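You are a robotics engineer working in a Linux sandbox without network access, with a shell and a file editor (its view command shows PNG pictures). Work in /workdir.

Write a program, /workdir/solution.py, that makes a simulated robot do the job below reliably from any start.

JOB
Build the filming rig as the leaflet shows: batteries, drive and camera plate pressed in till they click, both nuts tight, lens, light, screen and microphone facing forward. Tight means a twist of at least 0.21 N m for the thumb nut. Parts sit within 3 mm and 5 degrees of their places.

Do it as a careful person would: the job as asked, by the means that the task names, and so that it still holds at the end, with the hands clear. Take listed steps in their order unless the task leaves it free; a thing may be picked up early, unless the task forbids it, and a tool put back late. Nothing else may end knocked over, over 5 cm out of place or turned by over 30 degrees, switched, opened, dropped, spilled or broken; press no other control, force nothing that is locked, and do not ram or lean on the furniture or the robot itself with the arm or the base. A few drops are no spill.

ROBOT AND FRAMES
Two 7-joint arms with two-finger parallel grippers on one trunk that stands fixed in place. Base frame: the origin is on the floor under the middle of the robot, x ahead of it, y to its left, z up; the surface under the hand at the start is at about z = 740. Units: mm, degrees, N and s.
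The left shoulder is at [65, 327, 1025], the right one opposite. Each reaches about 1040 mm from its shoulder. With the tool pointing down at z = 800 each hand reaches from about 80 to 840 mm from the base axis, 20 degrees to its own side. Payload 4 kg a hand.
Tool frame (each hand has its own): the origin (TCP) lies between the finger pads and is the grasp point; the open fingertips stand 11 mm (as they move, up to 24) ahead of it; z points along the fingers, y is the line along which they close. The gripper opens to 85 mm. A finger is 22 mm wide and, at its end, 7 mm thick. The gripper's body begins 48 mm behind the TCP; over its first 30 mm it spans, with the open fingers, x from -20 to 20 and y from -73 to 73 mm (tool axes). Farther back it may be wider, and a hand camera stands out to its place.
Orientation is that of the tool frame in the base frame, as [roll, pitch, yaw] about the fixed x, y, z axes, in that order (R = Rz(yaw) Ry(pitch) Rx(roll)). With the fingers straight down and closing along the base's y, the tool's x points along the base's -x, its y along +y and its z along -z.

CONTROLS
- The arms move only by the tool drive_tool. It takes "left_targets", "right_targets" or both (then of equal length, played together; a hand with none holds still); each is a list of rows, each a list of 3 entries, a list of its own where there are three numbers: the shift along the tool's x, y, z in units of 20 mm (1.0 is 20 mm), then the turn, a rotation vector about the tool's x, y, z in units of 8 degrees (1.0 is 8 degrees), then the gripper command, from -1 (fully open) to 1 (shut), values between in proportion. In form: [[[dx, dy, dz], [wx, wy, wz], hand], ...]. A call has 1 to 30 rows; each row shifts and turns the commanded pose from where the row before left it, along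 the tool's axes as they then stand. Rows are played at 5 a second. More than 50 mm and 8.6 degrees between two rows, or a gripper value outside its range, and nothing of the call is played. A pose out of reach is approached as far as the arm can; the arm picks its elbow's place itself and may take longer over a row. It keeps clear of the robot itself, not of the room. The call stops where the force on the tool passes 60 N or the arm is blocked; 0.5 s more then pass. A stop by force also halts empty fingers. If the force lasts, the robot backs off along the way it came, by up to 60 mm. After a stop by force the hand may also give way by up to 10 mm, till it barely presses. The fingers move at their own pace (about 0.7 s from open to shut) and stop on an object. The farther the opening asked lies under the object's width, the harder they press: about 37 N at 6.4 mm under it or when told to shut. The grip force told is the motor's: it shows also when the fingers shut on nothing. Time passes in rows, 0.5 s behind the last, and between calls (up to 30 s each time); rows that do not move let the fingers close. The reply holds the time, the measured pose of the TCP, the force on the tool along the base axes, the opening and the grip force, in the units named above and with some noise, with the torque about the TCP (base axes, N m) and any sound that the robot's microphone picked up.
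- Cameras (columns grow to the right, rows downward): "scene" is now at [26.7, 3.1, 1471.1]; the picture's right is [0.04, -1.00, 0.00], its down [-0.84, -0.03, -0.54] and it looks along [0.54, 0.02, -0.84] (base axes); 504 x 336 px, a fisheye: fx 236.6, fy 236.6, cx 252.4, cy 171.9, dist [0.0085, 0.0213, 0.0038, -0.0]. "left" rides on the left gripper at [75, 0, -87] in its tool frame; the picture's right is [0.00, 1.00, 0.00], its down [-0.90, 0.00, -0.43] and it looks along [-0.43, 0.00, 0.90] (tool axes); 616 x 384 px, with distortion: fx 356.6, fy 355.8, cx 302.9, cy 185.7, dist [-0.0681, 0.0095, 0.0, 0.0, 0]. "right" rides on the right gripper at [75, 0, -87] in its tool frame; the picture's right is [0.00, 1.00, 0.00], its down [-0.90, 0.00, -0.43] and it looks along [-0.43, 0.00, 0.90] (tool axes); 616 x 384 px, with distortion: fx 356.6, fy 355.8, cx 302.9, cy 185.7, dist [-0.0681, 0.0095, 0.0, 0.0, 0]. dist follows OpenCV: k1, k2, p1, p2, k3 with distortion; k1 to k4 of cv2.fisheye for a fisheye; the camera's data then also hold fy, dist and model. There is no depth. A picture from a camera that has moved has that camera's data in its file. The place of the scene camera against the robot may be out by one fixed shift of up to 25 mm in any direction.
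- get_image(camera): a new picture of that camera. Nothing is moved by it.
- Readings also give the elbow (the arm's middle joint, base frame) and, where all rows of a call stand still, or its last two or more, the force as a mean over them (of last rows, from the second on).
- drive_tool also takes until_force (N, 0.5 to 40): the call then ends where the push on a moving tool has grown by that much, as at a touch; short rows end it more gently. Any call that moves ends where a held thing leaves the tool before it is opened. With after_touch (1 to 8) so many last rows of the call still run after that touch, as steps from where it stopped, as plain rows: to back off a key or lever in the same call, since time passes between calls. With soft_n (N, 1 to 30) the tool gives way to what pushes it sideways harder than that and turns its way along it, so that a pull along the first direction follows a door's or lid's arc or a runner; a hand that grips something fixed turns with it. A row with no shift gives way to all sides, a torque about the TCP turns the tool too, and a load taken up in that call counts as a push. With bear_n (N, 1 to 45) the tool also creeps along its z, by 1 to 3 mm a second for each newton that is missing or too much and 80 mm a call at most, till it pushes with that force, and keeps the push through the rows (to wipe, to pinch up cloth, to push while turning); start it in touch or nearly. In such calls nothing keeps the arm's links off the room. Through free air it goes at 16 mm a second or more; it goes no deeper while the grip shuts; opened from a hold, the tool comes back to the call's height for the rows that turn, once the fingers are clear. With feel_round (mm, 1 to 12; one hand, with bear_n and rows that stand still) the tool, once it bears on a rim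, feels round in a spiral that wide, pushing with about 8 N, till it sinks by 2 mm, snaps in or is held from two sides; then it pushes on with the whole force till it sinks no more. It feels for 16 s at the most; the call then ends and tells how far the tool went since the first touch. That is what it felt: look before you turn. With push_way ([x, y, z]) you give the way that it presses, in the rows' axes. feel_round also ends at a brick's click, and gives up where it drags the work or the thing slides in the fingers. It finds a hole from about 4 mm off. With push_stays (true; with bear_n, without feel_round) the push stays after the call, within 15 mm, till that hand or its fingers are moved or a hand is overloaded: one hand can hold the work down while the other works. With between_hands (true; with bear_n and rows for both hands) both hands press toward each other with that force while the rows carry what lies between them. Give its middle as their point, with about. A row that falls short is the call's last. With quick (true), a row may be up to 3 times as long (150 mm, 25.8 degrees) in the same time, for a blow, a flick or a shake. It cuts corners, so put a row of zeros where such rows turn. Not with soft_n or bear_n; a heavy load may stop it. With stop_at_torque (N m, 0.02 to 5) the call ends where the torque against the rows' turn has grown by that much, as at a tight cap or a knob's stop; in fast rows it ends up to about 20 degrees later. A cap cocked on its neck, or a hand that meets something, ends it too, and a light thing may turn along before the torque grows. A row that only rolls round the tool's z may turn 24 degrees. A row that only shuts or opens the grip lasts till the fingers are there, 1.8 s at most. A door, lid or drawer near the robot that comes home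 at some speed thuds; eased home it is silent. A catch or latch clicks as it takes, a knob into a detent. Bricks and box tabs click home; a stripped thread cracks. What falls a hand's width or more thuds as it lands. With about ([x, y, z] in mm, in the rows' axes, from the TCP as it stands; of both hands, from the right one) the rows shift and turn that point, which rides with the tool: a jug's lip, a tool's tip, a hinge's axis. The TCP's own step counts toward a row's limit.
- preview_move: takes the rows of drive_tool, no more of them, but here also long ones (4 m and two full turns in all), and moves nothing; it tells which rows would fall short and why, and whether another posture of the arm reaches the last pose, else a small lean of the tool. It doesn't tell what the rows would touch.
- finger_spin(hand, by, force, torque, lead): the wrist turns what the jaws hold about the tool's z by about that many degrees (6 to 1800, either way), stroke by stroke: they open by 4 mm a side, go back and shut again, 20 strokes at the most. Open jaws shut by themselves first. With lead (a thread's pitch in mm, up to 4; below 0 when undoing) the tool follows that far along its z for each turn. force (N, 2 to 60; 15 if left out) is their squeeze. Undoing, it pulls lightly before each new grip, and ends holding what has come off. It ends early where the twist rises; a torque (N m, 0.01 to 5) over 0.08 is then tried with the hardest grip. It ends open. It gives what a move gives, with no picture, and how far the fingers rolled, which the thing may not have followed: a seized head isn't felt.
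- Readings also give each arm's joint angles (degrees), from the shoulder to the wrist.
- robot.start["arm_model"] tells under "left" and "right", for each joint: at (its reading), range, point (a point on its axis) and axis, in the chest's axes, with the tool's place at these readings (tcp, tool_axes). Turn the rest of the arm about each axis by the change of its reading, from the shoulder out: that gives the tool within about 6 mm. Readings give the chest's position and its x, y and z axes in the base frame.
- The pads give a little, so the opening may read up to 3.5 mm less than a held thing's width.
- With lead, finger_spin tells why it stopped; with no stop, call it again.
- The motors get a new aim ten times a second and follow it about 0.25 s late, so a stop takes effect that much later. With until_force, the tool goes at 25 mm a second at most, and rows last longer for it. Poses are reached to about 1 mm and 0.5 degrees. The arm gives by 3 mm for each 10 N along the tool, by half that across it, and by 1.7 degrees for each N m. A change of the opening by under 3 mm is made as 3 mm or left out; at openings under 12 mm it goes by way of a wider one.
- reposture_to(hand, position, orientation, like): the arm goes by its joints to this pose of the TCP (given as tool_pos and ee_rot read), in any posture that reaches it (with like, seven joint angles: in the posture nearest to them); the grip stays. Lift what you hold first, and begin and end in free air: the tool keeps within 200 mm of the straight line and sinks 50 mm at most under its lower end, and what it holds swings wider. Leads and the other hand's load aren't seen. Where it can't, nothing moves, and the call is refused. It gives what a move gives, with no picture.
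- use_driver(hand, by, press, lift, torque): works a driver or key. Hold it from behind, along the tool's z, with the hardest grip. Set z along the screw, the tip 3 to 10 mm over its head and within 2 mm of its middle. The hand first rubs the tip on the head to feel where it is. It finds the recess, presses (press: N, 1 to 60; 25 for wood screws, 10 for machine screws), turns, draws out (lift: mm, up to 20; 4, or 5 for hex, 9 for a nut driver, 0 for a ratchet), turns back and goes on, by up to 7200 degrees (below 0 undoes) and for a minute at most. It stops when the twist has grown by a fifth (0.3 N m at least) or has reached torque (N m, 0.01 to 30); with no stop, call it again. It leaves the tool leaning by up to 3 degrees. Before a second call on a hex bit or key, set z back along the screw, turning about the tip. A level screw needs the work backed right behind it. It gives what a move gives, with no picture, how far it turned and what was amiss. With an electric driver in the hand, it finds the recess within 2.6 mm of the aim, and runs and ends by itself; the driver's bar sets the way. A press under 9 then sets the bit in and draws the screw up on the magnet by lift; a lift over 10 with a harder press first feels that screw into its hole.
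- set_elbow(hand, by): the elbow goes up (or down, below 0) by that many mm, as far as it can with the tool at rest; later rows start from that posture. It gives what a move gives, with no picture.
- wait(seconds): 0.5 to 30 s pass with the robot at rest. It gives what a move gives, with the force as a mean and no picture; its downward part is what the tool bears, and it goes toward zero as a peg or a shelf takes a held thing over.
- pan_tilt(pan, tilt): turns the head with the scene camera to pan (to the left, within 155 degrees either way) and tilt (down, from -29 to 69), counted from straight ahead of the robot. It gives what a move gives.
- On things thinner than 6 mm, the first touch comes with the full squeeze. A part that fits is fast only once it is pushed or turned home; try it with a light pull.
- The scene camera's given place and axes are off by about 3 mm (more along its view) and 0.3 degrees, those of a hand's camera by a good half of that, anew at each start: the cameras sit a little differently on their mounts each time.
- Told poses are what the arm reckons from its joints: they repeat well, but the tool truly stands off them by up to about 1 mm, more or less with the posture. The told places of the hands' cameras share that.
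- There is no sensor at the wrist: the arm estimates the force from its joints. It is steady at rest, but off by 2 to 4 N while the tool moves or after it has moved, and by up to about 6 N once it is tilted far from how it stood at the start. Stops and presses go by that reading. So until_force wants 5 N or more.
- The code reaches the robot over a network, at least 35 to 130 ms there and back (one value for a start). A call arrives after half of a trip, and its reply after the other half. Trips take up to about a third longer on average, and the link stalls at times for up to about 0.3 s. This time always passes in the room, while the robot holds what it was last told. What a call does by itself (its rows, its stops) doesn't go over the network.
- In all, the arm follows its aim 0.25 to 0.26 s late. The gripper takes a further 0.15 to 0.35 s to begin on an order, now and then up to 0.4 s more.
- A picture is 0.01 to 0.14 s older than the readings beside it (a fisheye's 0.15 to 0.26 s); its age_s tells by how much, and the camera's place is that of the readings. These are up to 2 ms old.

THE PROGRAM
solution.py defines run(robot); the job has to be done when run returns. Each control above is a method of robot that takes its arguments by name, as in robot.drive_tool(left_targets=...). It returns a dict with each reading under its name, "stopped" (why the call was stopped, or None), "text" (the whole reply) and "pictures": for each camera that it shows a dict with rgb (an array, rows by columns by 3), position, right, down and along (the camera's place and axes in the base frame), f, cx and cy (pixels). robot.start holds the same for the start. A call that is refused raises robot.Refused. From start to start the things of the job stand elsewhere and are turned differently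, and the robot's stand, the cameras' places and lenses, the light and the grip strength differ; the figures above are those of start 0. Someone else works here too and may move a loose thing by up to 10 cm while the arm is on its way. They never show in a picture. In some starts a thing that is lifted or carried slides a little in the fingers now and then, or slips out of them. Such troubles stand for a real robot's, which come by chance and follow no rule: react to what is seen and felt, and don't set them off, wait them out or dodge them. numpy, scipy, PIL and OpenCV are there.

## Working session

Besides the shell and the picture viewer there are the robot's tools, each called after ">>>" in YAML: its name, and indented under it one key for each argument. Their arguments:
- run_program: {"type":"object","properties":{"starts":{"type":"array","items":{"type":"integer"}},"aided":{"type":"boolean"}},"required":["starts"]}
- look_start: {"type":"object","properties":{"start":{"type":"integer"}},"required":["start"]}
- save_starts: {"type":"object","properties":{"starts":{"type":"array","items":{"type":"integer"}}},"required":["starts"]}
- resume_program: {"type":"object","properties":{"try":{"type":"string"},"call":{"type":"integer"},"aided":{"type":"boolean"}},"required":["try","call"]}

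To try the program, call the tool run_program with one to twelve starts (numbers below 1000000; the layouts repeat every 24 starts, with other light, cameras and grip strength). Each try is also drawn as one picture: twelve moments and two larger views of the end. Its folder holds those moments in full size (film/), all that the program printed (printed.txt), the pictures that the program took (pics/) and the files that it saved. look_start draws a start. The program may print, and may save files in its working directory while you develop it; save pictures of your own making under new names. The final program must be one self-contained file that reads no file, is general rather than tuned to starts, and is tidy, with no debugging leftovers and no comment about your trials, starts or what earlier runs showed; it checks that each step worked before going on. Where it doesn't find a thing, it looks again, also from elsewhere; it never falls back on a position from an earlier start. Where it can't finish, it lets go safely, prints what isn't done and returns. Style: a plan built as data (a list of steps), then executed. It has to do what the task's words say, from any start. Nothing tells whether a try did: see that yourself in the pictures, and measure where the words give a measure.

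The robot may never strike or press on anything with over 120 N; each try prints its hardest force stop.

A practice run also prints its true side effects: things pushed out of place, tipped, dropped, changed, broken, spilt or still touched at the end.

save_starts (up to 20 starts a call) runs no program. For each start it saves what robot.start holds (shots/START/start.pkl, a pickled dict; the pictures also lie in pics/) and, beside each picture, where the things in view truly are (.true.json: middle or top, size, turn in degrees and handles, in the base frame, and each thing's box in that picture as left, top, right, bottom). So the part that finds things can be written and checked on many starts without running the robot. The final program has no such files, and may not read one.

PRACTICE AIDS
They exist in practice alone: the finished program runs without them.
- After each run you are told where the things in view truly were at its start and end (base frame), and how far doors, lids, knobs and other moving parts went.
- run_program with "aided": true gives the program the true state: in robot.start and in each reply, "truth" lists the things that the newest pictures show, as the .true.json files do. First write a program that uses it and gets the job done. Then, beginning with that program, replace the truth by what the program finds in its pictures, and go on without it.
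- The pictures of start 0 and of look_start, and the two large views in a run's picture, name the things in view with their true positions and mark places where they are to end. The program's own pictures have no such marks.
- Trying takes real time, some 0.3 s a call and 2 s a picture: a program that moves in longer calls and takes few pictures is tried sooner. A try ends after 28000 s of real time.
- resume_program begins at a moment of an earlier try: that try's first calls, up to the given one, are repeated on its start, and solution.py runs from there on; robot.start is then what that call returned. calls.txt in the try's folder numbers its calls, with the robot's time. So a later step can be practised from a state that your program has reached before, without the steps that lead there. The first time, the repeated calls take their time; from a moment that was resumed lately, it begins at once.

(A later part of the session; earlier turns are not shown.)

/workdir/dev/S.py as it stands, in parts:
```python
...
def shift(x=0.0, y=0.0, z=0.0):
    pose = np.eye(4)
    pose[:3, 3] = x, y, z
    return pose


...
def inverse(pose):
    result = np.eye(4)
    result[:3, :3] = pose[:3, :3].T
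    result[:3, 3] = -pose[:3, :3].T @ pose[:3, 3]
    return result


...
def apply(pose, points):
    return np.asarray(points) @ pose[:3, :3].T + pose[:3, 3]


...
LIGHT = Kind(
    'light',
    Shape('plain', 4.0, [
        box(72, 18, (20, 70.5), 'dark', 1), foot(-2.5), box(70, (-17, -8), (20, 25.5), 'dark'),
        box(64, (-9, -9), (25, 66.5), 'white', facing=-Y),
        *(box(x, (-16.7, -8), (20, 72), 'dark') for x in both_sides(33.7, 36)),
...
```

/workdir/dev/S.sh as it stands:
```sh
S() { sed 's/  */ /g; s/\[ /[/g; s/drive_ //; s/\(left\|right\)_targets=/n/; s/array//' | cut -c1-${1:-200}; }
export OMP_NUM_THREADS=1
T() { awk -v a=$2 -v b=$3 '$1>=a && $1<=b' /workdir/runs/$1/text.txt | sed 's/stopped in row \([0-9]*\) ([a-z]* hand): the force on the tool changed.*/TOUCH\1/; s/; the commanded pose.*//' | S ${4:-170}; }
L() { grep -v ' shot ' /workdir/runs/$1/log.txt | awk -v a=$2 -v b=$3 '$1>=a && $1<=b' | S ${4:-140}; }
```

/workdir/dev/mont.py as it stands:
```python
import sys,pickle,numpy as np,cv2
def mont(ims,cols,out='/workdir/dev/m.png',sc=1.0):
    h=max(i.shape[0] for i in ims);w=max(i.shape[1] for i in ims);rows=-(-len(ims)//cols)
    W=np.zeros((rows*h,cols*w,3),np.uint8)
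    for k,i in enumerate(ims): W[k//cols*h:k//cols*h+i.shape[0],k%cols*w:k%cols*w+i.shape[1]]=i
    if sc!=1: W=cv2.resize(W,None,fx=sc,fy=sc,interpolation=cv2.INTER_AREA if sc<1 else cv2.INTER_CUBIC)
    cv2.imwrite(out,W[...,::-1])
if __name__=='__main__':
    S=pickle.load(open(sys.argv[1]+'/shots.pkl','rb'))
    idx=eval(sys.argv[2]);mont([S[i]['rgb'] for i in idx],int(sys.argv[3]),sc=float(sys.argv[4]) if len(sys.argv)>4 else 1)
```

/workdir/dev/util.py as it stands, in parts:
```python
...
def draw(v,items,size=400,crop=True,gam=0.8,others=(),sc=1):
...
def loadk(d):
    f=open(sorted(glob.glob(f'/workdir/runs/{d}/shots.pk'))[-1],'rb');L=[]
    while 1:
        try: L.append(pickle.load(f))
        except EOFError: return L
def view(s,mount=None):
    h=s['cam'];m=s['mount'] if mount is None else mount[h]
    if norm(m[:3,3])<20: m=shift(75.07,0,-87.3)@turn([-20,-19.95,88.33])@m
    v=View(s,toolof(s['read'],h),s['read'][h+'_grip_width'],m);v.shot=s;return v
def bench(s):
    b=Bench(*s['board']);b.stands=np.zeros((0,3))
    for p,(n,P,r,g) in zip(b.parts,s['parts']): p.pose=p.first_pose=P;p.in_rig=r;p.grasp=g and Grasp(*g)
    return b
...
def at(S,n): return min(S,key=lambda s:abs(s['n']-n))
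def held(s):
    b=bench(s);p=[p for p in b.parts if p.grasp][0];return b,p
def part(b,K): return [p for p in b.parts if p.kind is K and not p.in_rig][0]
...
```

```bash
cd /workdir/dev && source S.sh; grep -n 'STEP' ../runs/013_start49/log.txt | tail -4; L 013_start49 380 720 | grep -v ' rig \|board\|seek base\| fit ' | cut -c1-150 | head -70
```

```text
173:310 564s STEP lay the top bar on
239:444 769s STEP tighten the left thumb nut
268:501 1017s STEP tighten the right thumb nut
299:559 1264s STEP stand the light in its shoe
412 719s plan top bar 6 101.6 right (22, 62, 15, 4, 28, 38) 0.2s
419 739s judge top bar 0.72 [350.4 -356.8 755.5] 18 err [-0.6 -0.8 -0.5] yaw 0.2 tilt 18.4/17
429 753s held top bar 0.85 0.86 [0. -0. -0.1] [-0.1 -0.1 -0.1] err [0.5 -0.2 0.5] yaw -0.4 tilt 0.3/1
432 756s held top bar 0.84 0.85 [-0. -0. 0.] [-0. 0. -0.] err [-0.1 -0.6 0.4] yaw -0.4 tilt 0.3/1
436 762s lower True 0.0 [0.2 0.2 0.7]
444 769s STEP tighten the left thumb nut
444 769s plan thumb nut 1 10.4 right (29, 0.0, 180, 0, 8, 45) 0.4s
444 769s plan thumb nut 1 13.3 left (29, 0.0, 0, 0, 11, 45) 0.3s
451 777s judge thumb nut 0.48 [452.5 -525.9 754.5] 0 err [-0.5 0.1 -0.5] yaw 0.0 tilt 0.0/0
461 793s held thumb nut 0.68 0.68 [0. 0. 0.1] [-0. 0. -0.] err [-0.4 -0.2 0.2] yaw 0.0 tilt 0.0/1
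464 795s held thumb nut 0.62 0.62 [-0. -0. 0.] [-0. 0. 0.] err [-0.6 -0.1 0.1] yaw 0.0 tilt 0.0/1
466 798s lower True 7.5 [-0.2 0.2 7.5]
501 1017s STEP tighten the right thumb nut
501 1017s plan thumb nut 1 14.1 right (29, 0.0, 0, 0, 12, 45) 0.3s
508 1024s judge thumb nut 0.61 [365.4 95.4 754.5] 0 err [0.4 -0.6 -0.5] yaw 0.0 tilt 0.0/0
518 1038s SLID thumb nut 0.24 0.71 [0.8 0. -4.2] [0. 0.1 -0. ] err [-0.2 -0.1 0.3] yaw 0.0 tilt 0.2/0
520 1039s held thumb nut 0.71 0.71 [-0. -0. 0.] [0. -0. -0.] err [-0.2 -0.1 0.3] yaw 0.0 tilt 0.2/0
523 1042s held thumb nut 0.74 0.75 [0.1 0. -0.1] [0. 0.1 0. ] err [0.7 -0.6 0.2] yaw 0.0 tilt 0.2/0
525 1045s lower True 7.5 [-0.1 0. 8. ]
559 1264s STEP stand the light in its shoe
559 1264s plan light 6 1.2 right (18, 0.0, 0, 0, 0, 34) 0.1s
566 1272s judge light 0.65 [602. -352.4 783.9] 0 err [0. -0.4 -0.1] yaw -0.0 tilt 0.0/0
576 1292s SLID light 0.4 0.56 [3. -0.6 -3.5] [-0.1 -2.1 -0. ] err [-0.3 0.9 8.3] yaw -0.5 tilt 2.4/1
579 1295s held light 0.5 0.55 [0.8 -0.2 -2.5] [-0.1 -0.1 0. ] err [-0.9 1.2 11.4] yaw -0.6 tilt 1.5/2
582 1298s held light 0.55 0.55 [0. 0. 0.1] [-0.1 -0.2 0. ] err [-1.1 1.8 10.6] yaw -0.7 tilt 1.5/3
592 1342s lower False 0.0 [-1.3 -0.7 11.2]
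595 1344s held light 0.52 0.54 [-0.2 0.1 0.3] [0. -0.1 0.1] err [-0.7 1.1 10.6] yaw -0.8 tilt 1.0/3
598 1346s held light 0.54 0.54 [0.1 -0.1 -0.3] [-0. -0. -0.2] err [-1.2 1.8 10.8] yaw -0.6 tilt 1.0/3
607 1390s lower False 0.0 [-0.4 1.1 11. ]
609 1395s PRINT stand the light in its shoe: stopped (right hand): the held thing left the tool; the commanded pose is now the measured one
653 1453s seek light 0.37 (([459.2, 209. , 782.8]), 90) err [0.2 1. -1.2] yaw 14.3 tilt 89.9/90 9s
653 1453s plan light 6 180.5 left (18, 22.0, 30, 60, 115, 34) 0.0s
653 1453s plan light 432 165.1 left (18, 22.0, 30, 60, 115, 34) 0.0s
661 1490s judge light 0.46 [460.8 218.5 785. ] 91 err [1.8 10.5 1. ] yaw -93.9 tilt 90.9/90
661 1490s plan light 6 183.0 left (18, 22.0, 30, 61, 118, 34) 0.0s
668 1497s judge light 0.42 [459.4 236. 786.9] 87 err [0.4 28. 2.9] yaw 102.2 tilt 86.6/90
668 1497s plan light 6 171.2 left (18, 22.0, 30, 57, 106, 34) 0.0s
675 1505s judge light 0.45 [456.9 251. 790.6] 87 err [-2.1 43. 6.6] yaw 92.0 tilt 87.2/90
675 1505s plan light 6 173.0 left (18, 22.0, 30, 57, 108, 34) 0.0s
682 1512s judge light 0.41 [460.1 207.4 783.9] 90 err [1.1 -0.6 -0.1] yaw -75.5 tilt 90.4/90
682 1512s plan light 6 181.8 left (18, 22.0, 30, 60, 117, 34) 0.0s
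689 1520s judge light 0.44 [460.7 223.4 785.8] 90 err [1.7 15.4 1.8] yaw 116.6 tilt 89.8/90
689 1520s plan light 6 180.1 left (18, 22.0, 30, 60, 115, 34) 0.0s
696 1528s judge light 0.44 [460.3 209. 785. ] 87 err [1.3 1. 1. ] yaw 102.1 tilt 87.3/90
696 1528s plan light 6 173.0 left (18, 22.0, 30, 57, 108, 34) 0.0s
703 1536s judge light 0.44 [460.6 225.1 787.2] 86 err [1.6 17.1 3.2] yaw 89.6 tilt 86.0/90
703 1536s PRINT Not done: stand the light in its shoe; stand the receiver in its shoe; stand the cradle in its shoe; slide the filter into t
708 1544s END 2199 cpu 174
```

```bash
cd /workdir && cat src/c_parts.py
```

```text
# ------------------------------------------------------------------------------- parts
# A part's frame has z up and its front toward -y, as it sits in the finished rig.

@dataclass
class Pinch:
    """A place to grip: the line the fingers close along, a point on it, the width there.

    depths tells how far the fingertips may reach past the point, the safest hold first.
    """
    closing: np.ndarray
    point: tuple
    width: float
    depths: tuple
    cost: float = 0.0


@dataclass
class Grasp:
    """The tool's pose in a part's frame, the width between the fingers, and how the part looks once it is held."""
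    tool: np.ndarray
    width: float
    cost: float = 0.0
    appearance: Shape = None


@dataclass(eq=False)
class Kind:
    name: str
    shape: Shape
    pinches: list
    reversible: bool = False
    round_about: np.ndarray = None
    either_way_up: bool = False

    @cached_property
    def symmetries(self):
        """The half turns that leave the part looking and working the same."""
        turns = [0 * Z] + [180 * Z] * self.reversible + [180 * Y] * self.either_way_up
        turns += [180 * X] * (self.reversible and self.either_way_up)
        return [self.turned(vector) for vector in turns]

    @cached_property
    def equivalents(self):
        """The symmetries, with a round part's turns about its axis added in small steps."""
        spins = [0 * Z] if self.round_about is None else np.outer(range(0, 360, 15), self.round_about)
        return np.array([same @ self.turned(spin) for same in self.symmetries for spin in spins])

    @cached_property
    def flips(self):
        """The half turns that do make a difference."""
        flips = [self.turned(180 * axis) for axis in (X, Y, Z)]
        return [flip for flip in flips if np.abs(self.equivalents - flip).max(axis=(1, 2)).min() > 0.1]

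    @cached_property
    def grasps(self):
        """Every way to hold the part: each pinch at each pitch and depth, either way round."""
        grasps = []
        for pinch in self.pinches:
            frame = shift(*pinch.point) @ turn(swing(Y, pinch.closing))
            for yaw, pitch, (rank, depth) in itertools.product((0, 180), range(0, 360, 15), enumerate(pinch.depths)):
                tool = frame @ pointing_down(yaw, pitch) @ shift(z=depth - fingertip(pinch.width))
                grasps.append(Grasp(tool, pinch.width, pinch.cost + 22 * rank))
        return grasps

    def turned(self, vector):
        middle = self.shape.solids[0].middle if self.round_about is None else self.shape.middle
        return shift(*middle) @ turn(vector) @ shift(*-middle)

    def nearest(self, pose, other):
        """Of the poses that are the same as pose for this part, the one turned most like other."""
        poses = pose @ self.equivalents
        return poses[np.argmax(np.sum(poses[:, :3, :3] * other[:3, :3], axis=(1, 2)))]

    def tilt(self, pose):
        """How far the part is from standing as it does in the rig."""
        if self.round_about is Y:
            return abs(90 - angle_between(pose[:3, 1], Z))
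        return min(angle_between((pose @ same)[:3, 2], Z) for same in self.symmetries)

    @cached_property
    def rests(self):
        """The distinct ways the part can lie on a table, its upright one first."""
        if not self.pinches or self.round_about is Y:
            return [np.eye(4)]
        hull = ConvexHull(np.vstack(self.shape.hulls))
        a, b, c = hull.points[hull.simplices].transpose(1, 0, 2)
        normals, areas = hull.equations[:, :3], norm(np.cross(b - a, c - a))
        areas = (normals @ normals.T > 0.985) @ areas
        downs = [-Z]
        for down in normals[np.argsort(-areas)][:np.sum(areas > 0.2 * areas.max())]:
            images = np.array([s[:3, :3] @ d for s in self.symmetries for d in downs])
            axis = self.round_about
            gaps = norm(images - down) if axis is None else np.abs((images - down) @ axis)
            if gaps.min() > 0.25:
                downs.append(down)
        return [turn(swing(down, -Z) if down[2] < 0.999 else 180 * X) for down in downs]


@dataclass(eq=False)
class Part:
    """One thing of the kit. It has no pose while it is not found."""
    kind: Kind
    pose: np.ndarray = None
    first_pose: np.ndarray = None
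    grasp: Grasp = None
    in_rig: bool = False

    @property
    def body(self):
        return self.kind.shape, self.pose


def socket(x, y, width, depth, z):
    return [box(around(x, width), around(y, depth), z, 'grey'),
            box(around(x, width - 5), around(y, depth - 5), (z[1], z[1]), 'grey', facing=Z)]


def both_sides(near, far):
    return (-far, -near), (near, far)


def foot(y=0.0):
    return box(14.2, around(y, 14.2), (0, 23), 'metal', 1)


BASE = Kind(
    'base',
    Shape('plain', 7.0, [
        box(270, 150, (2, 16), 'dark', 1),
        *socket(-95, 46, 64.2, 44.2, (16, 24)), *socket(-15, 46, 64.2, 44.2, (16, 24)),
        *socket(85, 50, 58.2, 20.2, (16, 29)), *socket(0, -20, 58.2, 46.2, (16, 21)),
        *(post(x, -20, (-0.9, 133.5), 7.7, 'metal', 3) for x in (-110, 110))]),
    [])
BATTERY = Kind(
    'battery',
    Shape('cell', 4.0, [
        box(56, 36, (0, 26), 'grey', 1.2), box(28.2, 35.6, (26, 26), 'green', facing=Z),
        *(box(28.2, (18 * s, 18 * s), (7, 25.8), 'green', facing=s * Y) for s in (-1, 1))]),
    [*(Pinch(Y, (x, 0, 19), 36, (9, 5), 2 * abs(x)) for x in (0, -13, 13)),
     Pinch(X, (0, 0, 19), 56, (9, 5), 4), Pinch(Z, (0, 0, 13), 26, (8, 0), 20)],
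    reversible=True)
DRIVE = Kind(
    'drive',
    Shape('blue', 4.0, [box(50, 12, (0, 60), 'blue', 2.2)]),
    [Pinch(Y, (0, 0, 40), 12, (16, 10)), Pinch(X, (0, 0, 42), 50, (16, 8, 3, -2), 15)],
    reversible=True, either_way_up=True)
PLATE = Kind(
    'camera plate',
    Shape('red', 4.0, [
        box(50, 38, (0, 14), 'red', 1), *(post(x, 0, (10, 20.5), 3.6, 'metal', 1.5) for x in (-15, 15))]),
    [Pinch(Y, (0, 0, 9), 38, (8, 6, 4, 2)), Pinch(X, (0, 0, 9), 50, (8, 6, 4, 2), 4),
     Pinch(Z, (0, 0, 7), 14, (8, 0), 20)],
    reversible=True)
CAMERA = Kind(
    'camera',
    Shape('plain', 5.0, [
        box(112, 45, (0, 68), 'dark', 1.5), barrel(0, (-58.5, -20), 35, 48, 'dark', 2.5),
        post(38, 0, (66, 72.5), 19.5, 'dark', 0.5), post(-40, 1.5, (66, 73), 16, 'dark', 0.5),
        post(-22, 1.8, (66, 73), 8.3, 'metal', 0.5)]),
    [*(Pinch(Y, (x, 0, 52), 45, (18, 10)) for x in (-39, 39)),
     Pinch(X, (0, -40, 35), 48, (12,), 40), Pinch(Z, (0, 4, 34), 68, (14, 6), 40)])
GRIP = Kind(
    'wooden grip',
    Shape('brown', 4.5, [
        post(0, 0, (4, 96), 33, 'brown', 0.5), post(0, 0, (0, 100), 30.3, 'brown'),
        post(0, 0, (100, 100), 8.7, 'metal', facing=Z), post(0, 0, (0, 0), 10, 'metal', facing=-Z)]),
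    [Pinch(Y, (0, 0, 80), 33, (18, 12, 6))],
    round_about=Z, either_way_up=True)
BAR = Kind(
    'top bar',
    Shape('plain', 5.0, [
        box(256, 36, (0, 8), 'grey'), *(s for x in (-60, 0, 60) for s in socket(x, 0, 22.1, 22.1, (8, 21))),
        *(post(x, 0, (z, z), 8.4, 'metal', facing=up) for x in (-110, 110) for z, up in ((8, Z), (0, -Z)))]),
    [*(Pinch(Y, (x, 0, 4), 36, (13, 10, 7, 5, 3), abs(x)) for x in (0, -30, 30, -80, 80)),
     *(Pinch(closing, (0, 0, 15), 22, (6, 3), 40) for closing in (X, Y))],
    reversible=True)
NUT = Kind(
    'thumb nut',
    Shape('red', 2.5, [
        post(0, 0, (0, 14), 28.3, 'red', 2), post(0, 0, (14, 14), 8.1, 'metal', facing=Z),
        post(0, 0, (0, 0), 8.5, 'metal', facing=-Z)]),
    [Pinch(Y, (0, 0, 7), 29, (6, 4.5, 3, 1.5))],
    round_about=Z, either_way_up=True)
LIGHT = Kind(
    'light',
    Shape('plain', 4.0, [
        box(72, 18, (20, 70.5), 'dark', 1), foot(-2.5), box(70, (-17, -8), (20, 25.5), 'dark'),
        box(64, (-9, -9), (25, 66.5), 'white', facing=-Y),
        *(box(x, (-16.7, -8), (20, 72), 'dark') for x in both_sides(33.7, 36)),
        *(box(x, (-16.7, -14.6), (20, 72), 'dark') for x in both_sides(28.1, 36))]),
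    [Pinch(Y, (0, 0, 52), 18, (18, 10)), Pinch(X, (0, -3, 52), 72, (16, 8, 3), 15)])
RECEIVER = Kind(
    'receiver',
    Shape('plain', 3.0, [
        box(36, 18, (22, 56), 'white', 1.8), foot(), box(26, (-9, -9), (34, 51), 'screen', facing=-Y)]),
    [Pinch(Y, (0, 0, 40), 18, (16, 10)), Pinch(X, (0, 0, 42), 36, (16, 8, 3, 0), 4)])
CRADLE = Kind(
    'cradle',
    Shape('red', 3.0, [
        box(29.7, 44.6, (21.6, 25.6), 'red', 0.7), foot(),
        *(box(29.7, y, (23, 29.6), 'red') for y in both_sides(16.4, 22.3)),
        *(box(x, y, (23, 45), 'red') for x in both_sides(10.4, 14.85) for y in both_sides(16.4, 22.3))]),
    [Pinch(Y, (0, 0, 26), 44.6, (11, 8, 5)), Pinch(X, (0, 0, 24), 29.7, (14, 9, 6, 3), 8)],
    reversible=True)
FILTER = Kind(
    'filter',
    Shape('orange', 4.0, [box(64, 3, (0, 62), 'orange', 0.3)]),
    [Pinch(Y, (0, 0, 50), 3, (12, 3)), Pinch(X, (0, 0, 48), 64, (8, 0.5, -4), 40)],
    reversible=True, either_way_up=True)
MICROPHONE = Kind(
    'microphone',
    Shape('plain', 4.0, [
        barrel(0, (-40, 64.5), 0, 19.5, 'dark', 1.5), barrel(0, 30, 0, 24, 'grey', 0.5),
        barrel(0, (-63.5, -40), 0, 26.2, 'grey', 6), barrel(0, (-52, -27.5), 0, 26.2, 'grey', 1)]),
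    [Pinch(X, (0, 0, 0), 24, (12, 9, 6)), Pinch(X, (0, 30, 0), 19.5, (11, 8, 5), 60),
     Pinch(X, (0, -38, 0), 26, (12, 8), 80)],
    round_about=Y)

# The most distinct parts come first, so that they can be ruled out when the rest is sought.
KIT = (BASE, DRIVE, FILTER, GRIP, GRIP, PLATE, CRADLE, NUT, NUT, CAMERA, BAR, BATTERY, BATTERY,
       MICROPHONE, LIGHT, RECEIVER)
```

```bash
cd /workdir/dev && source S.sh; awk '$1>=570 && $1<=609' ../runs/013_start49/text.txt | grep -v 'look\|settle' | sed 's/stopped in row \([0-9]*\) ([a-z]* hand): the force on the tool changed.*/TOUCH\1/; s/; the commanded pose is now the measured one//; s/w 1[78].[0-9] \[[^]]*\]//' | S 260; cat util.py
```

```text
572 1281.5 take r n5 until_force=20 [598.3 -352.6 825.9] [179.9 -0.1 -98.4] F [-0.6 -0.2 -3. ] 2
573 1283.5 insert>fly_over>climb r n7 [570.3 -352.6 991.5] [-179.9 -0.1 -98.1] F [0.4 0.5 -0.9] 1
574 1291.7 insert>fly_over>swing_to r repost [473.9 -36.4 990.7] [179.3 -0.6 89.6] F [-0.9 0.2 -1.8] 6
577 1294.3 insert>fly_over r n3 [475.3 -39.1 988.9] [179.1 -2.6 89.6] F [-2.5 1.8 -1. ] 1
580 1296.8 insert>come_down r n3 [475.3 -39.9 957. ] [179.2 -3. 89.5] F [0.1 1.6 -1.5] 1
586 1302.3 insert>lower r n9 until_force=7.0 [475.6 -40. 935.1] [179.6 -3. 89.5] F [-0.5 1. 0.1] TOUCH6
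587 1303.8 insert>lower>bear_down r n4 bear_n=18 [475.5 -39.9 935.1] [179.4 -3. 89.6] F [-4.3 -3.2 18.8] 3
588 1305.0 insert>lower r n6 until_force=7.0 [475.7 -39.9 935.1] [179.2 -3. 89.6] F [-1.1 0.1 -1.3] TOUCH3
589 1322.2 insert>lower>bear_down r n4 bear_n=18 feel_round=2 [475. -39.5 934.9] [178.9 -3. 88.8] F [0.5 0.3 6.6] the right tool went since the first touch: [-0.6, 0.2, 0.0] 35
590 1323.4 insert>lower r n6 until_force=7.0 [475.1 -39.7 934.9] [179. -3.2 89.6] F [0.2 0. -1.2] TOUCH4
591 1340.6 insert>lower>bear_down r n4 bear_n=18 feel_round=4 [474.4 -40.6 935.3] [178.7 -3.8 89.5] F [1.8 3.7 5.7] the right tool went since the first touch: [0.0, -0.6, 0.0] 38
592 1341.8 insert>lower r n6 until_force=7.0 [474.2 -40.6 935.3] [178.5 -3.8 89.6] F [-0.8 0.2 0.2] TOUCH3
593 1343.0 insert>fly_over r n3 [475.8 -39.4 986. ] [179.6 -3. 89.5] F [-1.1 1.6 -2.9] 1
596 1345.6 insert>come_down r n3 [475.6 -40. 957.1] [179.6 -3. 89.5] F [-1.9 0.9 -2.4] 1
601 1350.4 insert>lower r n9 until_force=7.0 [475.5 -39.8 934.9] [179.1 -3.1 89.5] F [-0.6 -0.1 0.7] TOUCH7
602 1351.7 insert>lower>bear_down r n4 bear_n=18 [475.8 -39.6 934.9] [179.2 -3. 89.6] F [-3.6 -2.5 17.4] 3
603 1352.9 insert>lower r n6 until_force=7.0 [475.8 -39.8 934.8] [179.1 -3.1 89.5] F [-1.2 -0.7 0.9] TOUCH3
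604 1370.1 insert>lower>bear_down r n4 bear_n=18 feel_round=2 [475.4 -40.3 934.9] [178.9 -3.6 88.7] F [0.3 0.6 4.5] the right tool went since the first touch: [-0.3, -0.3, 0.0] 37
605 1371.2 insert>lower r n6 until_force=7.0 [475.1 -40.3 934.9] [178.9 -3.7 89.5] F [-1.2 2. -2.1] TOUCH3
606 1388.4 insert>lower>bear_down r n4 bear_n=18 feel_round=4 [474.9 -39. 935.1] [179. -2.9 90. ] F [0.7 -2.5 3.9] the right tool went since the first touch: [0.5, 1.4, -0.1] 37
607 1389.6 insert>lower r n6 until_force=7.0 [474.8 -39.2 935.1] [179.1 -3. 90. ] F [0.8 -1.9 -1.4] TOUCH3
608 1392.8 set_down>fly_over>climb r n3 [473.4 -36.8 985.6] [179.3 -3.2 90.2] F [0.2 -0.9 -3. ] 6
609 1395.3 set_down>fly_over>swing_to r repost [466. 139.6 985.7] [-179.6 -3.1 89.9] F [0.3 0.1 -1.3] w 0.0 [47 44 -1 50 -1 82 41] stopped (right hand): the held thing left the tool heard: thud 3
import sys,pickle,glob,time
sys.path.insert(0,'/workdir/dev')
from S import *
from mont import mont
np.set_printoptions(precision=2,suppress=True,linewidth=170)
def toolof(r,h):
    T=shift(*r[h+'_tool_pos']);T[:3,:3]=Rotation.from_euler('xyz',r[h+'_ee_rot'],degrees=True).as_matrix();return T
def mkview(s,mount=None):
    h=s['cam'];v=View(s,toolof(s['read'],h),s['read'][h+'_grip_width'],mount[h] if mount else np.eye(4));v.shot=s;return v
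def load(d): return pickle.load(open(sorted(glob.glob(f'/workdir/runs/{d}/shots.pkl'))[-1],'rb'))
def ortho(v,pose,xr,yr,z,res):
    gx,gy=np.meshgrid(np.arange(*xr,res),np.arange(yr[1],yr[0],-res))
    px,_=v.project(apply(pose,np.dstack([gx,gy,gx*0+z])))
    return cv2.remap(v.rgb,px.astype(np.float32),None,cv2.INTER_CUBIC)
def draw(v,items,size=400,crop=True,gam=0.8,others=(),sc=1):
    P=[]
    for sh,po in items:
        t=Tracing(v,sh,po,others,1);P.append(v.project(t.world)[0])
    A=np.vstack(P) if P else np.zeros((0,2))
    if crop and len(A):
        c=(A.max(0)+A.min(0))/2;r=(A.max(0)-A.min(0)).max()/2+10;k=size/2/r;o=size/2-k*c;dim=(size,size)
    elif crop: k=size/616;o=np.zeros(2);dim=(size,size)
    else: k=sc;o=np.zeros(2);dim=(int(616*sc),int(384*sc))
    im=cv2.warpAffine(v.rgb,np.array([[k,0,o[0]],[0,k,o[1]]],float),dim,flags=cv2.INTER_CUBIC)
    im=(255*(im/255.)**gam).astype(np.uint8)
    for p in A*k+o: cv2.circle(im,(int(p[0]*16),int(p[1]*16)),14,(255,0,255) if not crop else (255,255,0),-1,cv2.LINE_AA,4)
    return im
KN={'rig base':BASE,'rig battery':BATTERY,'video drive':DRIVE,'camera plate':PLATE,'video camera':CAMERA,'wooden grip':GRIP,'top bar':BAR,'thumb nut':NUT,'video light':LIGHT,'sound receiver':RECEIVER,'microphone cradle':CRADLE,'warm filter':FILTER,'microphone':MICROPHONE}
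def truepose(t): return shift(*t['centre'])@turn(Z*t['yaw'])@shift(*-KN[t['name']].shape.middle)
def loadk(d):
    f=open(sorted(glob.glob(f'/workdir/runs/{d}/shots.pk'))[-1],'rb');L=[]
    while 1:
        try: L.append(pickle.load(f))
        except EOFError: return L
def view(s,mount=None):
    h=s['cam'];m=s['mount'] if mount is None else mount[h]
    if norm(m[:3,3])<20: m=shift(75.07,0,-87.3)@turn([-20,-19.95,88.33])@m
    v=View(s,toolof(s['read'],h),s['read'][h+'_grip_width'],m);v.shot=s;return v
def bench(s):
    b=Bench(*s['board']);b.stands=np.zeros((0,3))
    for p,(n,P,r,g) in zip(b.parts,s['parts']): p.pose=p.first_pose=P;p.in_rig=r;p.grasp=g and Grasp(*g)
    return b
def resurvey(S):
    V=[view(s) for s in S if 'survey' in s['where']][:20];b=Bench();b.find_board(V);b.find_rig(V)
    for h in SIDES: calibrate([v for v in V if v.shot['cam']==h],*b.base.body)
    b.move_rig(b.fit_rig(best_views(V,b.base.pose[:3,3],6))[1]);b.take_stock(V);return b,V
def lean(T): return None if T is None else round(angle_between(T[:3,2],-Z))
def dry(b):
    B=Builder.__new__(Builder);B.bench=b;got=[];B.take=got.append
    for st in PLAN:
        for k in range(4):
            t0=time.time()
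            try: so=B.fetch(st,STOPOVER_COST*(1+3*k))
            except Setback as e: print('FAIL',e);return
            t=got[-1];r=Planner(b,t.part).reach(t.hand,so or B.target(st),t.grasp);P=r.tool@inverse(t.grasp.tool)
            if so or t.cost>75 or t.grasp.cost>20: print('  ',st.kind.name,t.hand[0],'cost',round(t.cost),'w',t.grasp.width,'g',t.grasp.cost,'pick',lean(t.pick.tool),round(t.pick.cost),'place',lean(r.tool),round(r.cost),('STOP',P[:3,3].round(),round(st.kind.tilt(P))) if so else round(B.height_over_seat(st,P)),f'{time.time()-t0:.0f}s')
            t.part.pose=P
            if not so: t.part.pose=B.seat(st);t.part.in_rig=True;break
def loadb(k):
    P,bo,h,st=pickle.load(open(f'/tmp/b{k}.pkl','rb'));b=Bench(bo,h);b.stands=st
    for p,q in zip(b.parts,P): p.pose=p.first_pose=q
    return b
def at(S,n): return min(S,key=lambda s:abs(s['n']-n))
def held(s):
    b=bench(s);p=[p for p in b.parts if p.grasp][0];return b,p
def part(b,K): return [p for p in b.parts if p.kind is K and not p.in_rig][0]
def good(s,tol=3.5):
    "bench of a shot, and the parts whose believed pose agrees with the truth"
    b=bench(s);G=[];tool=toolof(s['read'],s['cam'])
    for p in b.parts:
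        if p.pose is None: continue
        if p.grasp: p.pose=tool@inverse(p.grasp.tool)
        m=apply(p.pose,p.kind.shape.middle)
        if any(KN.get(t['name']) is p.kind and norm(m-t['centre'])<tol for t in s['truth'] or []): G.append(p)
    return b,G
```

```bash
cd /workdir && cat src/d_*.py
```

```text
# ------------------------------------------------------------------------------- sight

def ramp(values, low, high):
    return np.clip((values - low) / (high - low), 0, 1)


def colour_maps(rgb):
    """How well each pixel matches each colour, with the green board as the reference."""
    logs = np.log(rgb.astype(np.float32) + 8)
    red, blue, light = logs[..., 0] - logs[..., 1], logs[..., 2] - logs[..., 1], logs.mean(axis=2)
    board = (red + 0.7 * blue < -0.16) & (red > -0.3) & (red < -0.08) & (blue < 0.02) & (light > 4.4)
    reference = [np.median(c[board]) for c in (red, blue, light)] if board.mean() > 0.02 else (-0.17, -0.08, 5.1)
    red, blue, light = red - reference[0] - 0.19, blue - reference[1] - 0.12, light - reference[2]
    glare = ramp(rgb[..., 1], 205, 240) * ramp(rgb[..., 0], 242, 230)
    muted = ramp(red - blue, 0.24, 0.14) * ramp(blue - red, 0.42, 0.3) * ramp(red, -0.42, -0.32)
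    plain = muted * np.maximum(ramp(red + blue - 0.09 * glare, -0.25, -0.17), ramp(light, -0.85, -1.15))
    green = ramp(red + blue, -0.45, -0.6) * ramp(red, -0.22, -0.32)
    warm = ramp(red - blue, 0.12, 0.24) * ramp(red, 0.55, 0.42) * ramp(blue, -0.6, -0.48)
    brown = warm * ramp(red - 0.1 * light, 0.17, 0.24)
    yellow = ramp(-blue - 1.7 * red, 0.1, 0.2) * ramp(blue, -0.2, -0.3) * ramp(red, -0.14, -0.07) * ramp(light, -0.2, 0)
    orange = np.maximum(ramp(red - blue, 0.62, 0.85) * ramp(blue, -0.35, -0.5), yellow)
    return {'plain': plain, 'grey': plain, 'dark': plain * ramp(light, 0.15, -0.15),
            'white': muted * ramp(red, -0.16, -0.11) * ramp(light, -0.8, -0.4),
            'green': green, 'cell': np.maximum(plain, green), 'screen': np.maximum(green, ramp(light, -0.6, -1.0)),
            'red': ramp(red + 2 * blue, 0.05, 0.25) * ramp(red, 0.15, 0.3), 'brown': brown,
            'orange': orange, 'wood': warm * ramp(light, -0.8, -0.5),
            'blue': ramp(blue - red, 0.35, 0.55) * ramp(blue, 0.08, 0.2),
            'board': ramp(np.hypot(red + 0.19, blue + 0.12), 0.1, 0.06) * ramp(light, -1.1, -0.8)}


class View:
    """A hand camera's picture, with the camera's and the hand's pose."""

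    def __init__(self, picture, tool, opening, mount):
        self.camera = tool @ mount
        self.focal = np.array([picture['f'], picture.get('fy', picture['f'])])
        self.centre = np.array([picture['cx'], picture['cy']])
        self.k1, self.k2 = picture.get('dist', (0, 0))[:2]
        self.rgb = np.asarray(picture['rgb'], np.uint8)
        self.size = np.array(self.rgb.shape[1::-1])
        self.smooth = cv2.GaussianBlur(self.rgb.astype(np.float32), (0, 0), 0.7)
        self.tool, self.blockers = tool, [(hand_shape(round(opening), True), tool)]

    @property
    def eye(self):
        return self.camera[:3, 3]

    @cached_property
    def colours(self):
        return {name: np.uint8(255 * match) for name, match in colour_maps(self.smooth).items()}

    def project(self, points):
        """The pixels of the points, and which of them lie in the picture."""
        local = apply(inverse(self.camera), points)
        flat = local[..., :2] / np.maximum(local[..., 2:], 1.0)
        r2 = np.minimum(np.sum(flat * flat, axis=-1, keepdims=True), 3.0)
        pixels = flat * (1 + r2 * (self.k1 + r2 * self.k2)) * self.focal + self.centre
        return pixels, np.all((pixels > 3) & (pixels < self.size - 4), axis=-1) & (local[..., 2] > 20)

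    def unhidden(self, points, others):
        """Which points neither the hand nor the other bodies cover. A body is a (shape, pose) pair."""
        clear = np.ones(len(points), bool)
        rays = unit(points - self.eye)
        for shape, pose in [*self.blockers, *others]:
            to_middle = apply(pose, shape.middle) - self.eye
            near = clear & (to_middle @ to_middle - (rays @ to_middle) ** 2 < shape.radius ** 2)
            if near.any():
                back = inverse(pose)
                clear[near] = ~shape.hides(apply(back, points[near]), apply(back, self.eye))
        return clear

    def cover(self, bodies):
        """The mask of the pixels on which these bodies are seen."""
        mask = np.zeros(self.rgb.shape[:2], np.uint8)
        for shape, pose in bodies:
            for corners in shape.hulls:
                pixels, inside = self.project(apply(pose, corners))
                if inside.any() or self.project(apply(pose, corners.mean(axis=0)))[1]:
                    cv2.fillConvexPoly(mask, cv2.convexHull(np.int32(np.clip(pixels.round(), -3000, 3000))), 1)
        return cv2.dilate(mask, np.ones((5, 5))) > 0

    def layers(self, image, origin, cells, step):
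        """Yields the image as it falls on each level of a grid, indexed by x and y."""
        lens = np.array([[self.focal[0], 0, self.centre[0]], [0, self.focal[1], self.centre[1]], [0, 0, 1]])
        straight = cv2.undistort(cv2.blur(image, (3, 3)), lens, np.array([self.k1, self.k2, 0, 0]))
        back = inverse(self.camera)
        for level in range(cells[2]):
            plane = lens @ np.column_stack([back[:3, 1] * step, back[:3, 0] * step, apply(back, origin + Z * level * step)])
            yield cv2.warpPerspective(straight, plane, (cells[1], cells[0]), flags=cv2.INTER_LINEAR | cv2.WARP_INVERSE_MAP)

    def edges_near(self, pixels, normals, reach, tint):
        """Along each normal: where the colour changes fastest, how fast, and how much the tint fades there."""
        steps = np.arange(-np.ceil(reach) - 2, np.ceil(reach) + 2.1, 0.5)
        lines = np.float32(pixels[:, None] + steps[:, None] * normals[:, None])
        aside = np.float32(normals[:, None, ::-1] * [1.2, -1.2])
        profile = sum(cv2.remap(self.smooth, lines + k * aside, None, cv2.INTER_CUBIC, borderMode=cv2.BORDER_REPLICATE)
                      for k in (-1, 0, 1)) / 3
        tinted = cv2.remap(self.colours[tint], lines, None, cv2.INTER_LINEAR, borderMode=cv2.BORDER_REPLICATE) / 255
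        slope = norm(profile[:, 4:-2] - profile[:, 2:-4])
        before, here, after = slope[:, :-2], slope[:, 1:-1], slope[:, 2:]
        peak = (here > before) & (here >= after) & (here > 2.5)
        fine = 0.25 * (after - before) / np.maximum(2 * here - before - after, 1e-6)
        return steps[4:-4] + peak * fine, peak * here, np.maximum(tinted[:, :-8] - tinted[:, 8:], 0)


class Tracing:
    """A model's outline in one view, with the picture's edges that lie near it."""

    def __init__(self, view, shape, pose, others, reach):
        points, along, outward, rim, index = shape.outline(apply(inverse(pose), view.eye))
        world = apply(pose, points)
        pixels, keep = view.project(world)
        keep[keep] = view.unhidden(world[keep], others)
        slopes = (view.project(world[:, None] + 0.1 * np.eye(3))[0] - pixels[:, None]) * 10
        tangents, outward = (np.einsum('nji,nj->ni', slopes, v @ pose[:3, :3].T) for v in (along, outward))
        scale = view.focal[0] / norm(world - view.eye)
        length = np.minimum(norm(tangents) / scale, 1)
        normals = unit(tangents[:, ::-1] * [1, -1])
        normals[np.sum(normals * outward, axis=1) < 0] *= -1
        keep &= length > 0.15
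        self.view, self.world, self.rim, self.index = view, world[keep], rim[keep], index[keep]
        self.scale, self.weight = scale[keep], length[keep] * np.where(self.rim, 1.0, 0.5)
        self.slope = np.einsum('ni,nji->nj', normals[keep], slopes[keep])
        if keep.any():
            reach = max(3, reach * self.scale.max())
            self.offsets, strengths, fade = view.edges_near(pixels[keep], normals[keep], reach, shape.tint)
            fitting = np.where(self.rim[:, None], (fade + 0.1) / (fade.max(axis=1, keepdims=True) + 0.1), 1 - 0.5 * fade)
            self.strengths = strengths * fitting ** 2

    def match(self, move, tolerance):
        """For each outline point after a small move: pixels to the likeliest edge, and trust in it."""
        gaps = self.offsets - np.sum((apply(move, self.world) - self.world) * self.slope, axis=1)[:, None]
        sigma = np.maximum(tolerance * self.scale, 0.7)[:, None]
        nearness = np.exp(-0.5 * (gaps / sigma) ** 2)
        best = np.arange(len(gaps)), np.argmax(np.sqrt(self.strengths) * nearness, axis=1)
        return gaps[best], nearness[best] * self.strengths[best] / (self.strengths[best] + 8.0)


def trace(views, bodies, others, reach):
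    tracings = (Tracing(view, *body, [*others, *bodies[:k], *bodies[k + 1:]], reach)
                for view in views for k, body in enumerate(bodies))
    return [t for t in tracings if len(t.world) > 3]


def as_seen(view, shape, pose):
    """A copy of a shape with only the edges that a view shows, and just where it shows them."""
    seen = copy.copy(shape)
    for tracing in trace([view], [(shape, pose)], (), 3):
        gaps, trust = tracing.match(np.eye(4), 1.2)
        shifts = (gaps / norm(tracing.slope) ** 2)[:, None] * tracing.slope @ pose[:3, :3]
        seen.edges = [column[tracing.index[trust > 0.3]] for column in shape.edges]
        seen.edges[0] = seen.edges[0] + shifts[trust > 0.3]
    return seen


def nudge(step, pivot):
    return shift(*(pivot + step[:3])) @ turn(step[3:]) @ shift(*-pivot)


def leverage(slope, arms):
    """Pixels per mm of shift and per degree of turn."""
    return np.hstack([slope, np.radians(np.cross(arms, slope))])


# How far a fit may stray from its first guess, along and about three axes.
FREE = (30, 30, 30, 30, 30, 30)
UPRIGHT = (30, 30, 30, 0.001, 0.001, 30)
STANDING = (30, 30, 0.3, 0.001, 0.001, 30)
LEVEL = (30, 30, 0.001, 0.001, 0.001, 30)
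COARSE_TO_FINE = (4, 2, 1, 0.5)


def fit(views, bodies, others=(), freedom=FREE, tolerances=COARSE_TO_FINE, axes=None):
    """Moves bodies as one till their edges lie on the pictures' edges.

    Returns that move and the share of their outline that the pictures bear out.
    """
    if axes is None:
        axes = shift(*apply(bodies[0][1], bodies[0][0].middle))
    pivot, to_world = axes[:3, 3], np.kron(np.eye(2), axes[:3, :3])
    stiffness = to_world @ np.diag(1 / np.square(np.array(freedom, float))) @ to_world.T
    whole, strayed, support = np.eye(4), np.zeros(6), 0.0
    for tolerance in tolerances:
        tracings = trace(views, [(shape, whole @ pose) for shape, pose in bodies], others, 2.5 * tolerance)
        if not tracings:
            return whole, 0.0
        weight = np.concatenate([t.weight for t in tracings])
        rows = np.vstack([leverage(t.slope, t.world - pivot) for t in tracings])
        move = np.eye(4)
        for _ in range(4):
            gaps, trust = np.hstack([t.match(move, tolerance) for t in tracings])
            weighted = rows.T * (weight * trust / (1 + tolerance) ** 2)
            step = np.linalg.solve(weighted @ rows + stiffness + 0.02 * np.eye(6),
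                                   weighted @ gaps - stiffness @ strayed)
            move, strayed = nudge(step, pivot) @ move, strayed + step
        whole, support = move @ whole, weight @ trust / weight.sum()
    return whole, support


def calibrate(views, shape, pose):
    """The camera's true pose on the hand, from views of a standing body from several sides."""
    mount, strayed = inverse(views[0].tool) @ views[0].camera, np.zeros(12)
    stiffness = np.diag(1 / np.square([30, 30, 0.01, 0.01, 0.01, 30, 1.0, 1.0, 1.0, 0.2, 0.2, 0.2]))
    for tolerance in (4, 3, 2, 1.5, 1, 0.7, 0.5, 0.3, 0.3):
        pivot, matrix, pull = apply(pose, shape.middle), stiffness.copy(), -stiffness @ strayed
        for t in trace(views, [(shape, pose)], (), 2.5 * tolerance):
            axes = t.view.camera[:3, :3]
            rows = np.hstack([leverage(t.slope, t.world - pivot),
                              -leverage(t.slope @ axes, (t.world - t.view.eye) @ axes)])
            gaps, trust = t.match(np.eye(4), tolerance)
            matrix += rows.T * (trust * t.weight) @ rows
            pull += rows.T @ (trust * t.weight * gaps)
        step = np.linalg.solve(matrix, pull)
        pose, mount = nudge(step[:6], pivot) @ pose, mount @ shift(*step[6:9]) @ turn(step[9:])
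        strayed += step
        for view in views:
            view.camera = view.tool @ mount
    return mount


def likeness(views, shape, pose, others=()):
    """How well the pictures' colours agree with the model's, from 0 to 1."""
    matches = {}
    for view in views:
        world = apply(pose, shape.skin + 0.4 * shape.skin_normals)
        pixels, seen = view.project(world)
        seen &= np.sum(unit(view.eye - world) @ pose[:3, :3] * shape.skin_normals, axis=1) > 0.2
        seen[seen] = view.unhidden(world[seen], [(shape, pose), *others])
        for colour in set(shape.skin_colours[seen]) - {'metal'}:
            columns, rows = pixels[seen & (shape.skin_colours == colour)].round().astype(int).T
            matches.setdefault(colour, []).extend(view.colours[colour][rows, columns] / 255)
    if not matches:
        return 0.0
    return np.average([np.mean(m) for m in matches.values()], weights=[min(len(m), 12) for m in matches.values()])


def scored(views, shape, pose, others, **options):
    """Fits one body. Returns how well its edges and colours agree with the pictures, and its pose."""
    move, support = fit(views, [(shape, pose)], others, **options)
    return support * likeness(views, shape, move @ pose, others), move @ pose


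def highest(results):
    return max(results, key=lambda result: result[0], default=(0.0, None))
```

```bash
cd /workdir/dev && source S.sh; cat > t.py <<'E'
from util import *
S=loadk('013_start49')
ims=[]
s0=at(S,571);v0=view(s0);b0=bench(s0);p0=part(b0,LIGHT)
ims.append(draw(v0,[p0.body],crop=False))
for n in (576,582):
    s=at(S,n);v=view(s);b,p=held(at(S,n+3));pose=v.tool@inverse(p.grasp.tool)
    ims.append(draw(v,[(LIGHT.shape,pose)],crop=False))
t=[t for t in s['truth'] if t['name']=='video light'][0]
ims.append(draw(v,[(LIGHT.shape,shift(*(t['centre']-apply(pose,LIGHT.shape.middle)))@pose)],crop=False))
mont(ims,2,'m.png')
E
cat mont.py; python3 t.py
```

```text
import sys,pickle,numpy as np,cv2
def mont(ims,cols,out='/workdir/dev/m.png',sc=1.0):
    h=max(i.shape[0] for i in ims);w=max(i.shape[1] for i in ims);rows=-(-len(ims)//cols)
    W=np.zeros((rows*h,cols*w,3),np.uint8)
    for k,i in enumerate(ims): W[k//cols*h:k//cols*h+i.shape[0],k%cols*w:k%cols*w+i.shape[1]]=i
    if sc!=1: W=cv2.resize(W,None,fx=sc,fy=sc,interpolation=cv2.INTER_AREA if sc<1 else cv2.INTER_CUBIC)
    cv2.imwrite(out,W[...,::-1])
if __name__=='__main__':
    S=pickle.load(open(sys.argv[1]+'/shots.pkl','rb'))
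    idx=eval(sys.argv[2]);mont([S[i]['rgb'] for i in idx],int(sys.argv[3]),sc=float(sys.argv[4]) if len(sys.argv)>4 else 1)
```

View /workdir/dev/m.png

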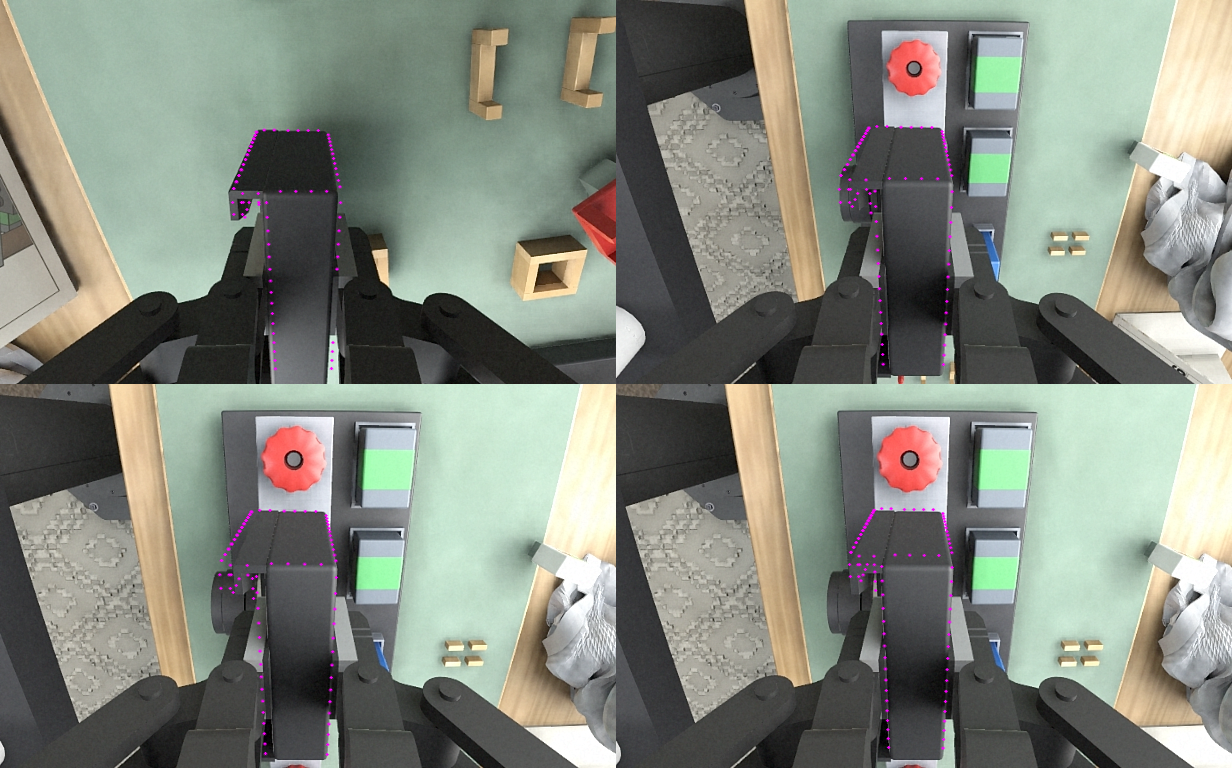

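```bash
cd /workdir/dev && source S.sh; grep SLID ../runs/013_*/log.txt | sed 's/.*start//; s/log.txt://' | S 130; echo; grep -n 'STEP' ../runs/013_start70/log.txt | tail -1;  L 013_start70 225 330 | grep -v ' rig \|board\|seek base' | tail -22
```

```text
49/518 1038s SLID thumb nut 0.24 0.71 [0.8 0. -4.2] [0. 0.1 -0. ] err [-0.2 -0.1 0.3] yaw 0.0 tilt 0.2/0
49/576 1292s SLID light 0.4 0.56 [3. -0.6 -3.5] [-0.1 -2.1 -0. ] err [-0.3 0.9 8.3] yaw -0.5 tilt 2.4/1
51/150 292s SLID drive 0.45 0.58 [-1.1 -0. 3.6] [-0. 1.4 -0.1] err [-0.2 0.8 1.8] yaw 0.1 tilt 1.2/2
51/223 394s SLID camera 0.21 0.44 [2.4 -0. 22. ] [0.1 0.2 -0.1] err [-0.3 -1.2 0.2] yaw -0.5 tilt 0.4/1
57/152 299s SLID drive 0.6 0.76 [-1.3 0.1 4.6] [0. 2. 0.1] err [0.2 0.3 -0. ] yaw 0.3 tilt 1.9/2
57/364 652s SLID thumb nut 0.48 0.59 [2.4 0.1 -3.3] [-0. -1.1 0. ] err [2.2 1.9 2.7] yaw 0.0 tilt 1.1/0
57/426 756s SLID thumb nut 0.27 0.55 [-5.9 -0.1 -3.3] [-0. 18.8 0. ] err [0.4 1. 0.6] yaw 0.0 tilt 18.9/18
59/415 718s SLID wooden grip 0.21 0.54 [-1.1 0. 4.8] [0.1 0.2 -0. ] err [-0.3 0.2 -1.1] yaw 0.0 tilt 0.5/1
59/596 1330s SLID light 0.32 0.65 [-0.6 0.2 7. ] [-0. -0.1 0.1] err [0.6 -1.9 -1.1] yaw 0.4 tilt 0.1/1
61/83 211s SLID battery 0.25 0.58 [-1.4 0. 3.8] [0. 1.1 0.1] err [-0.6 -1.5 -0.7] yaw -0.7 tilt 1.1/1

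157:286 510s STEP slide the right grip on
242 449s held camera 0.62 0.62 [0. 0. -0.] [-0.1 0. 0. ] err [-0.4 -0.8 -0.7] yaw -1.1 tilt 0.2/1
246 454s lower True 0.0 [0.3 -0.3 -0.8]
254 461s fit let_rest>inspect camera 0.52 [-0.5 0.1 -0.9] [-0.1 0. 0.3] err [0.2 -0.9 -0.3] yaw -0.0 tilt 0.1/0
254 461s fit let_rest>inspect camera 0.52 [0.1 0.5 -0.2] [-0.1 0.1 0.5] err [0.2 -0.9 -0.4] yaw -0.0 tilt 0.1/0
254 461s STEP slide the left grip on
254 461s plan wooden grip 6 12.6 left (33, 0.0, 0, 0, 12, 49) 0.2s
254 461s plan wooden grip 6 2.4 right (33, 0.0, 0, 0, 0, 49) 0.1s
263 475s judge wooden grip 0.36 [579. -290.7 798.1] 0 err [-0. -0.7 0.1] yaw 0.0 tilt 0.0/0
273 493s held wooden grip 0.67 0.67 [-0. 0. 0.] [-0. 0. -0.] err [0.6 -0.2 0.2] yaw 0.0 tilt 0.2/0
276 496s held wooden grip 0.67 0.67 [0. 0. 0.] [0. 0. -0.] err [-0.1 -0.7 0.2] yaw 0.0 tilt 0.2/0
278 503s lower True 0.0 [-0.2 0.9 -0.1]
286 510s fit let_rest>inspect wooden grip 0.36 [0.3 0.4 0.4] [0.3 -0.2 0. ] err [0.1 -0.4 0.4] yaw 0.0 tilt 0.4/0
286 510s fit let_rest>inspect wooden grip 0.36 [0.6 0.4 0.4] [0.2 -0.1 0. ] err [0.1 -0.3 0.3] yaw 0.0 tilt 0.5/0
286 510s STEP slide the right grip on
286 510s plan wooden grip 6 13.7 left (33, 0.0, 0, 0, 12, 49) 0.1s
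295 525s judge wooden grip 0.28 [667.1 355.3 798.1] 0 err [1.1 0.3 0.1] yaw 0.0 tilt 0.0/0
305 550s held wooden grip 0.67 0.67 [-0. 0. -0.] [0.1 -0. -0. ] err [0.8 -0.5 0.2] yaw 0.0 tilt 0.2/1
308 552s held wooden grip 0.69 0.69 [-0. -0. -0.] [0. -0. -0.] err [0.9 0.2 0.1] yaw 0.0 tilt 0.2/1
314 573s lower True 0.0 [-1. -0.1 3. ]
322 581s fit let_rest>inspect wooden grip 0.35 [-0.7 -0.8 0.5] [-0.1 0.3 -0. ] err [0.6 0.1 0.5] yaw 0.0 tilt 0.3/0
322 581s fit let_rest>inspect wooden grip 0.35 [-0.3 -0.7 -0.3] [-0.5 0.2 0. ] err [0.3 0.1 2.8] yaw 0.0 tilt 0.4/0
322 581s PRINT slide the right grip on: the wooden grip is out of reach
```

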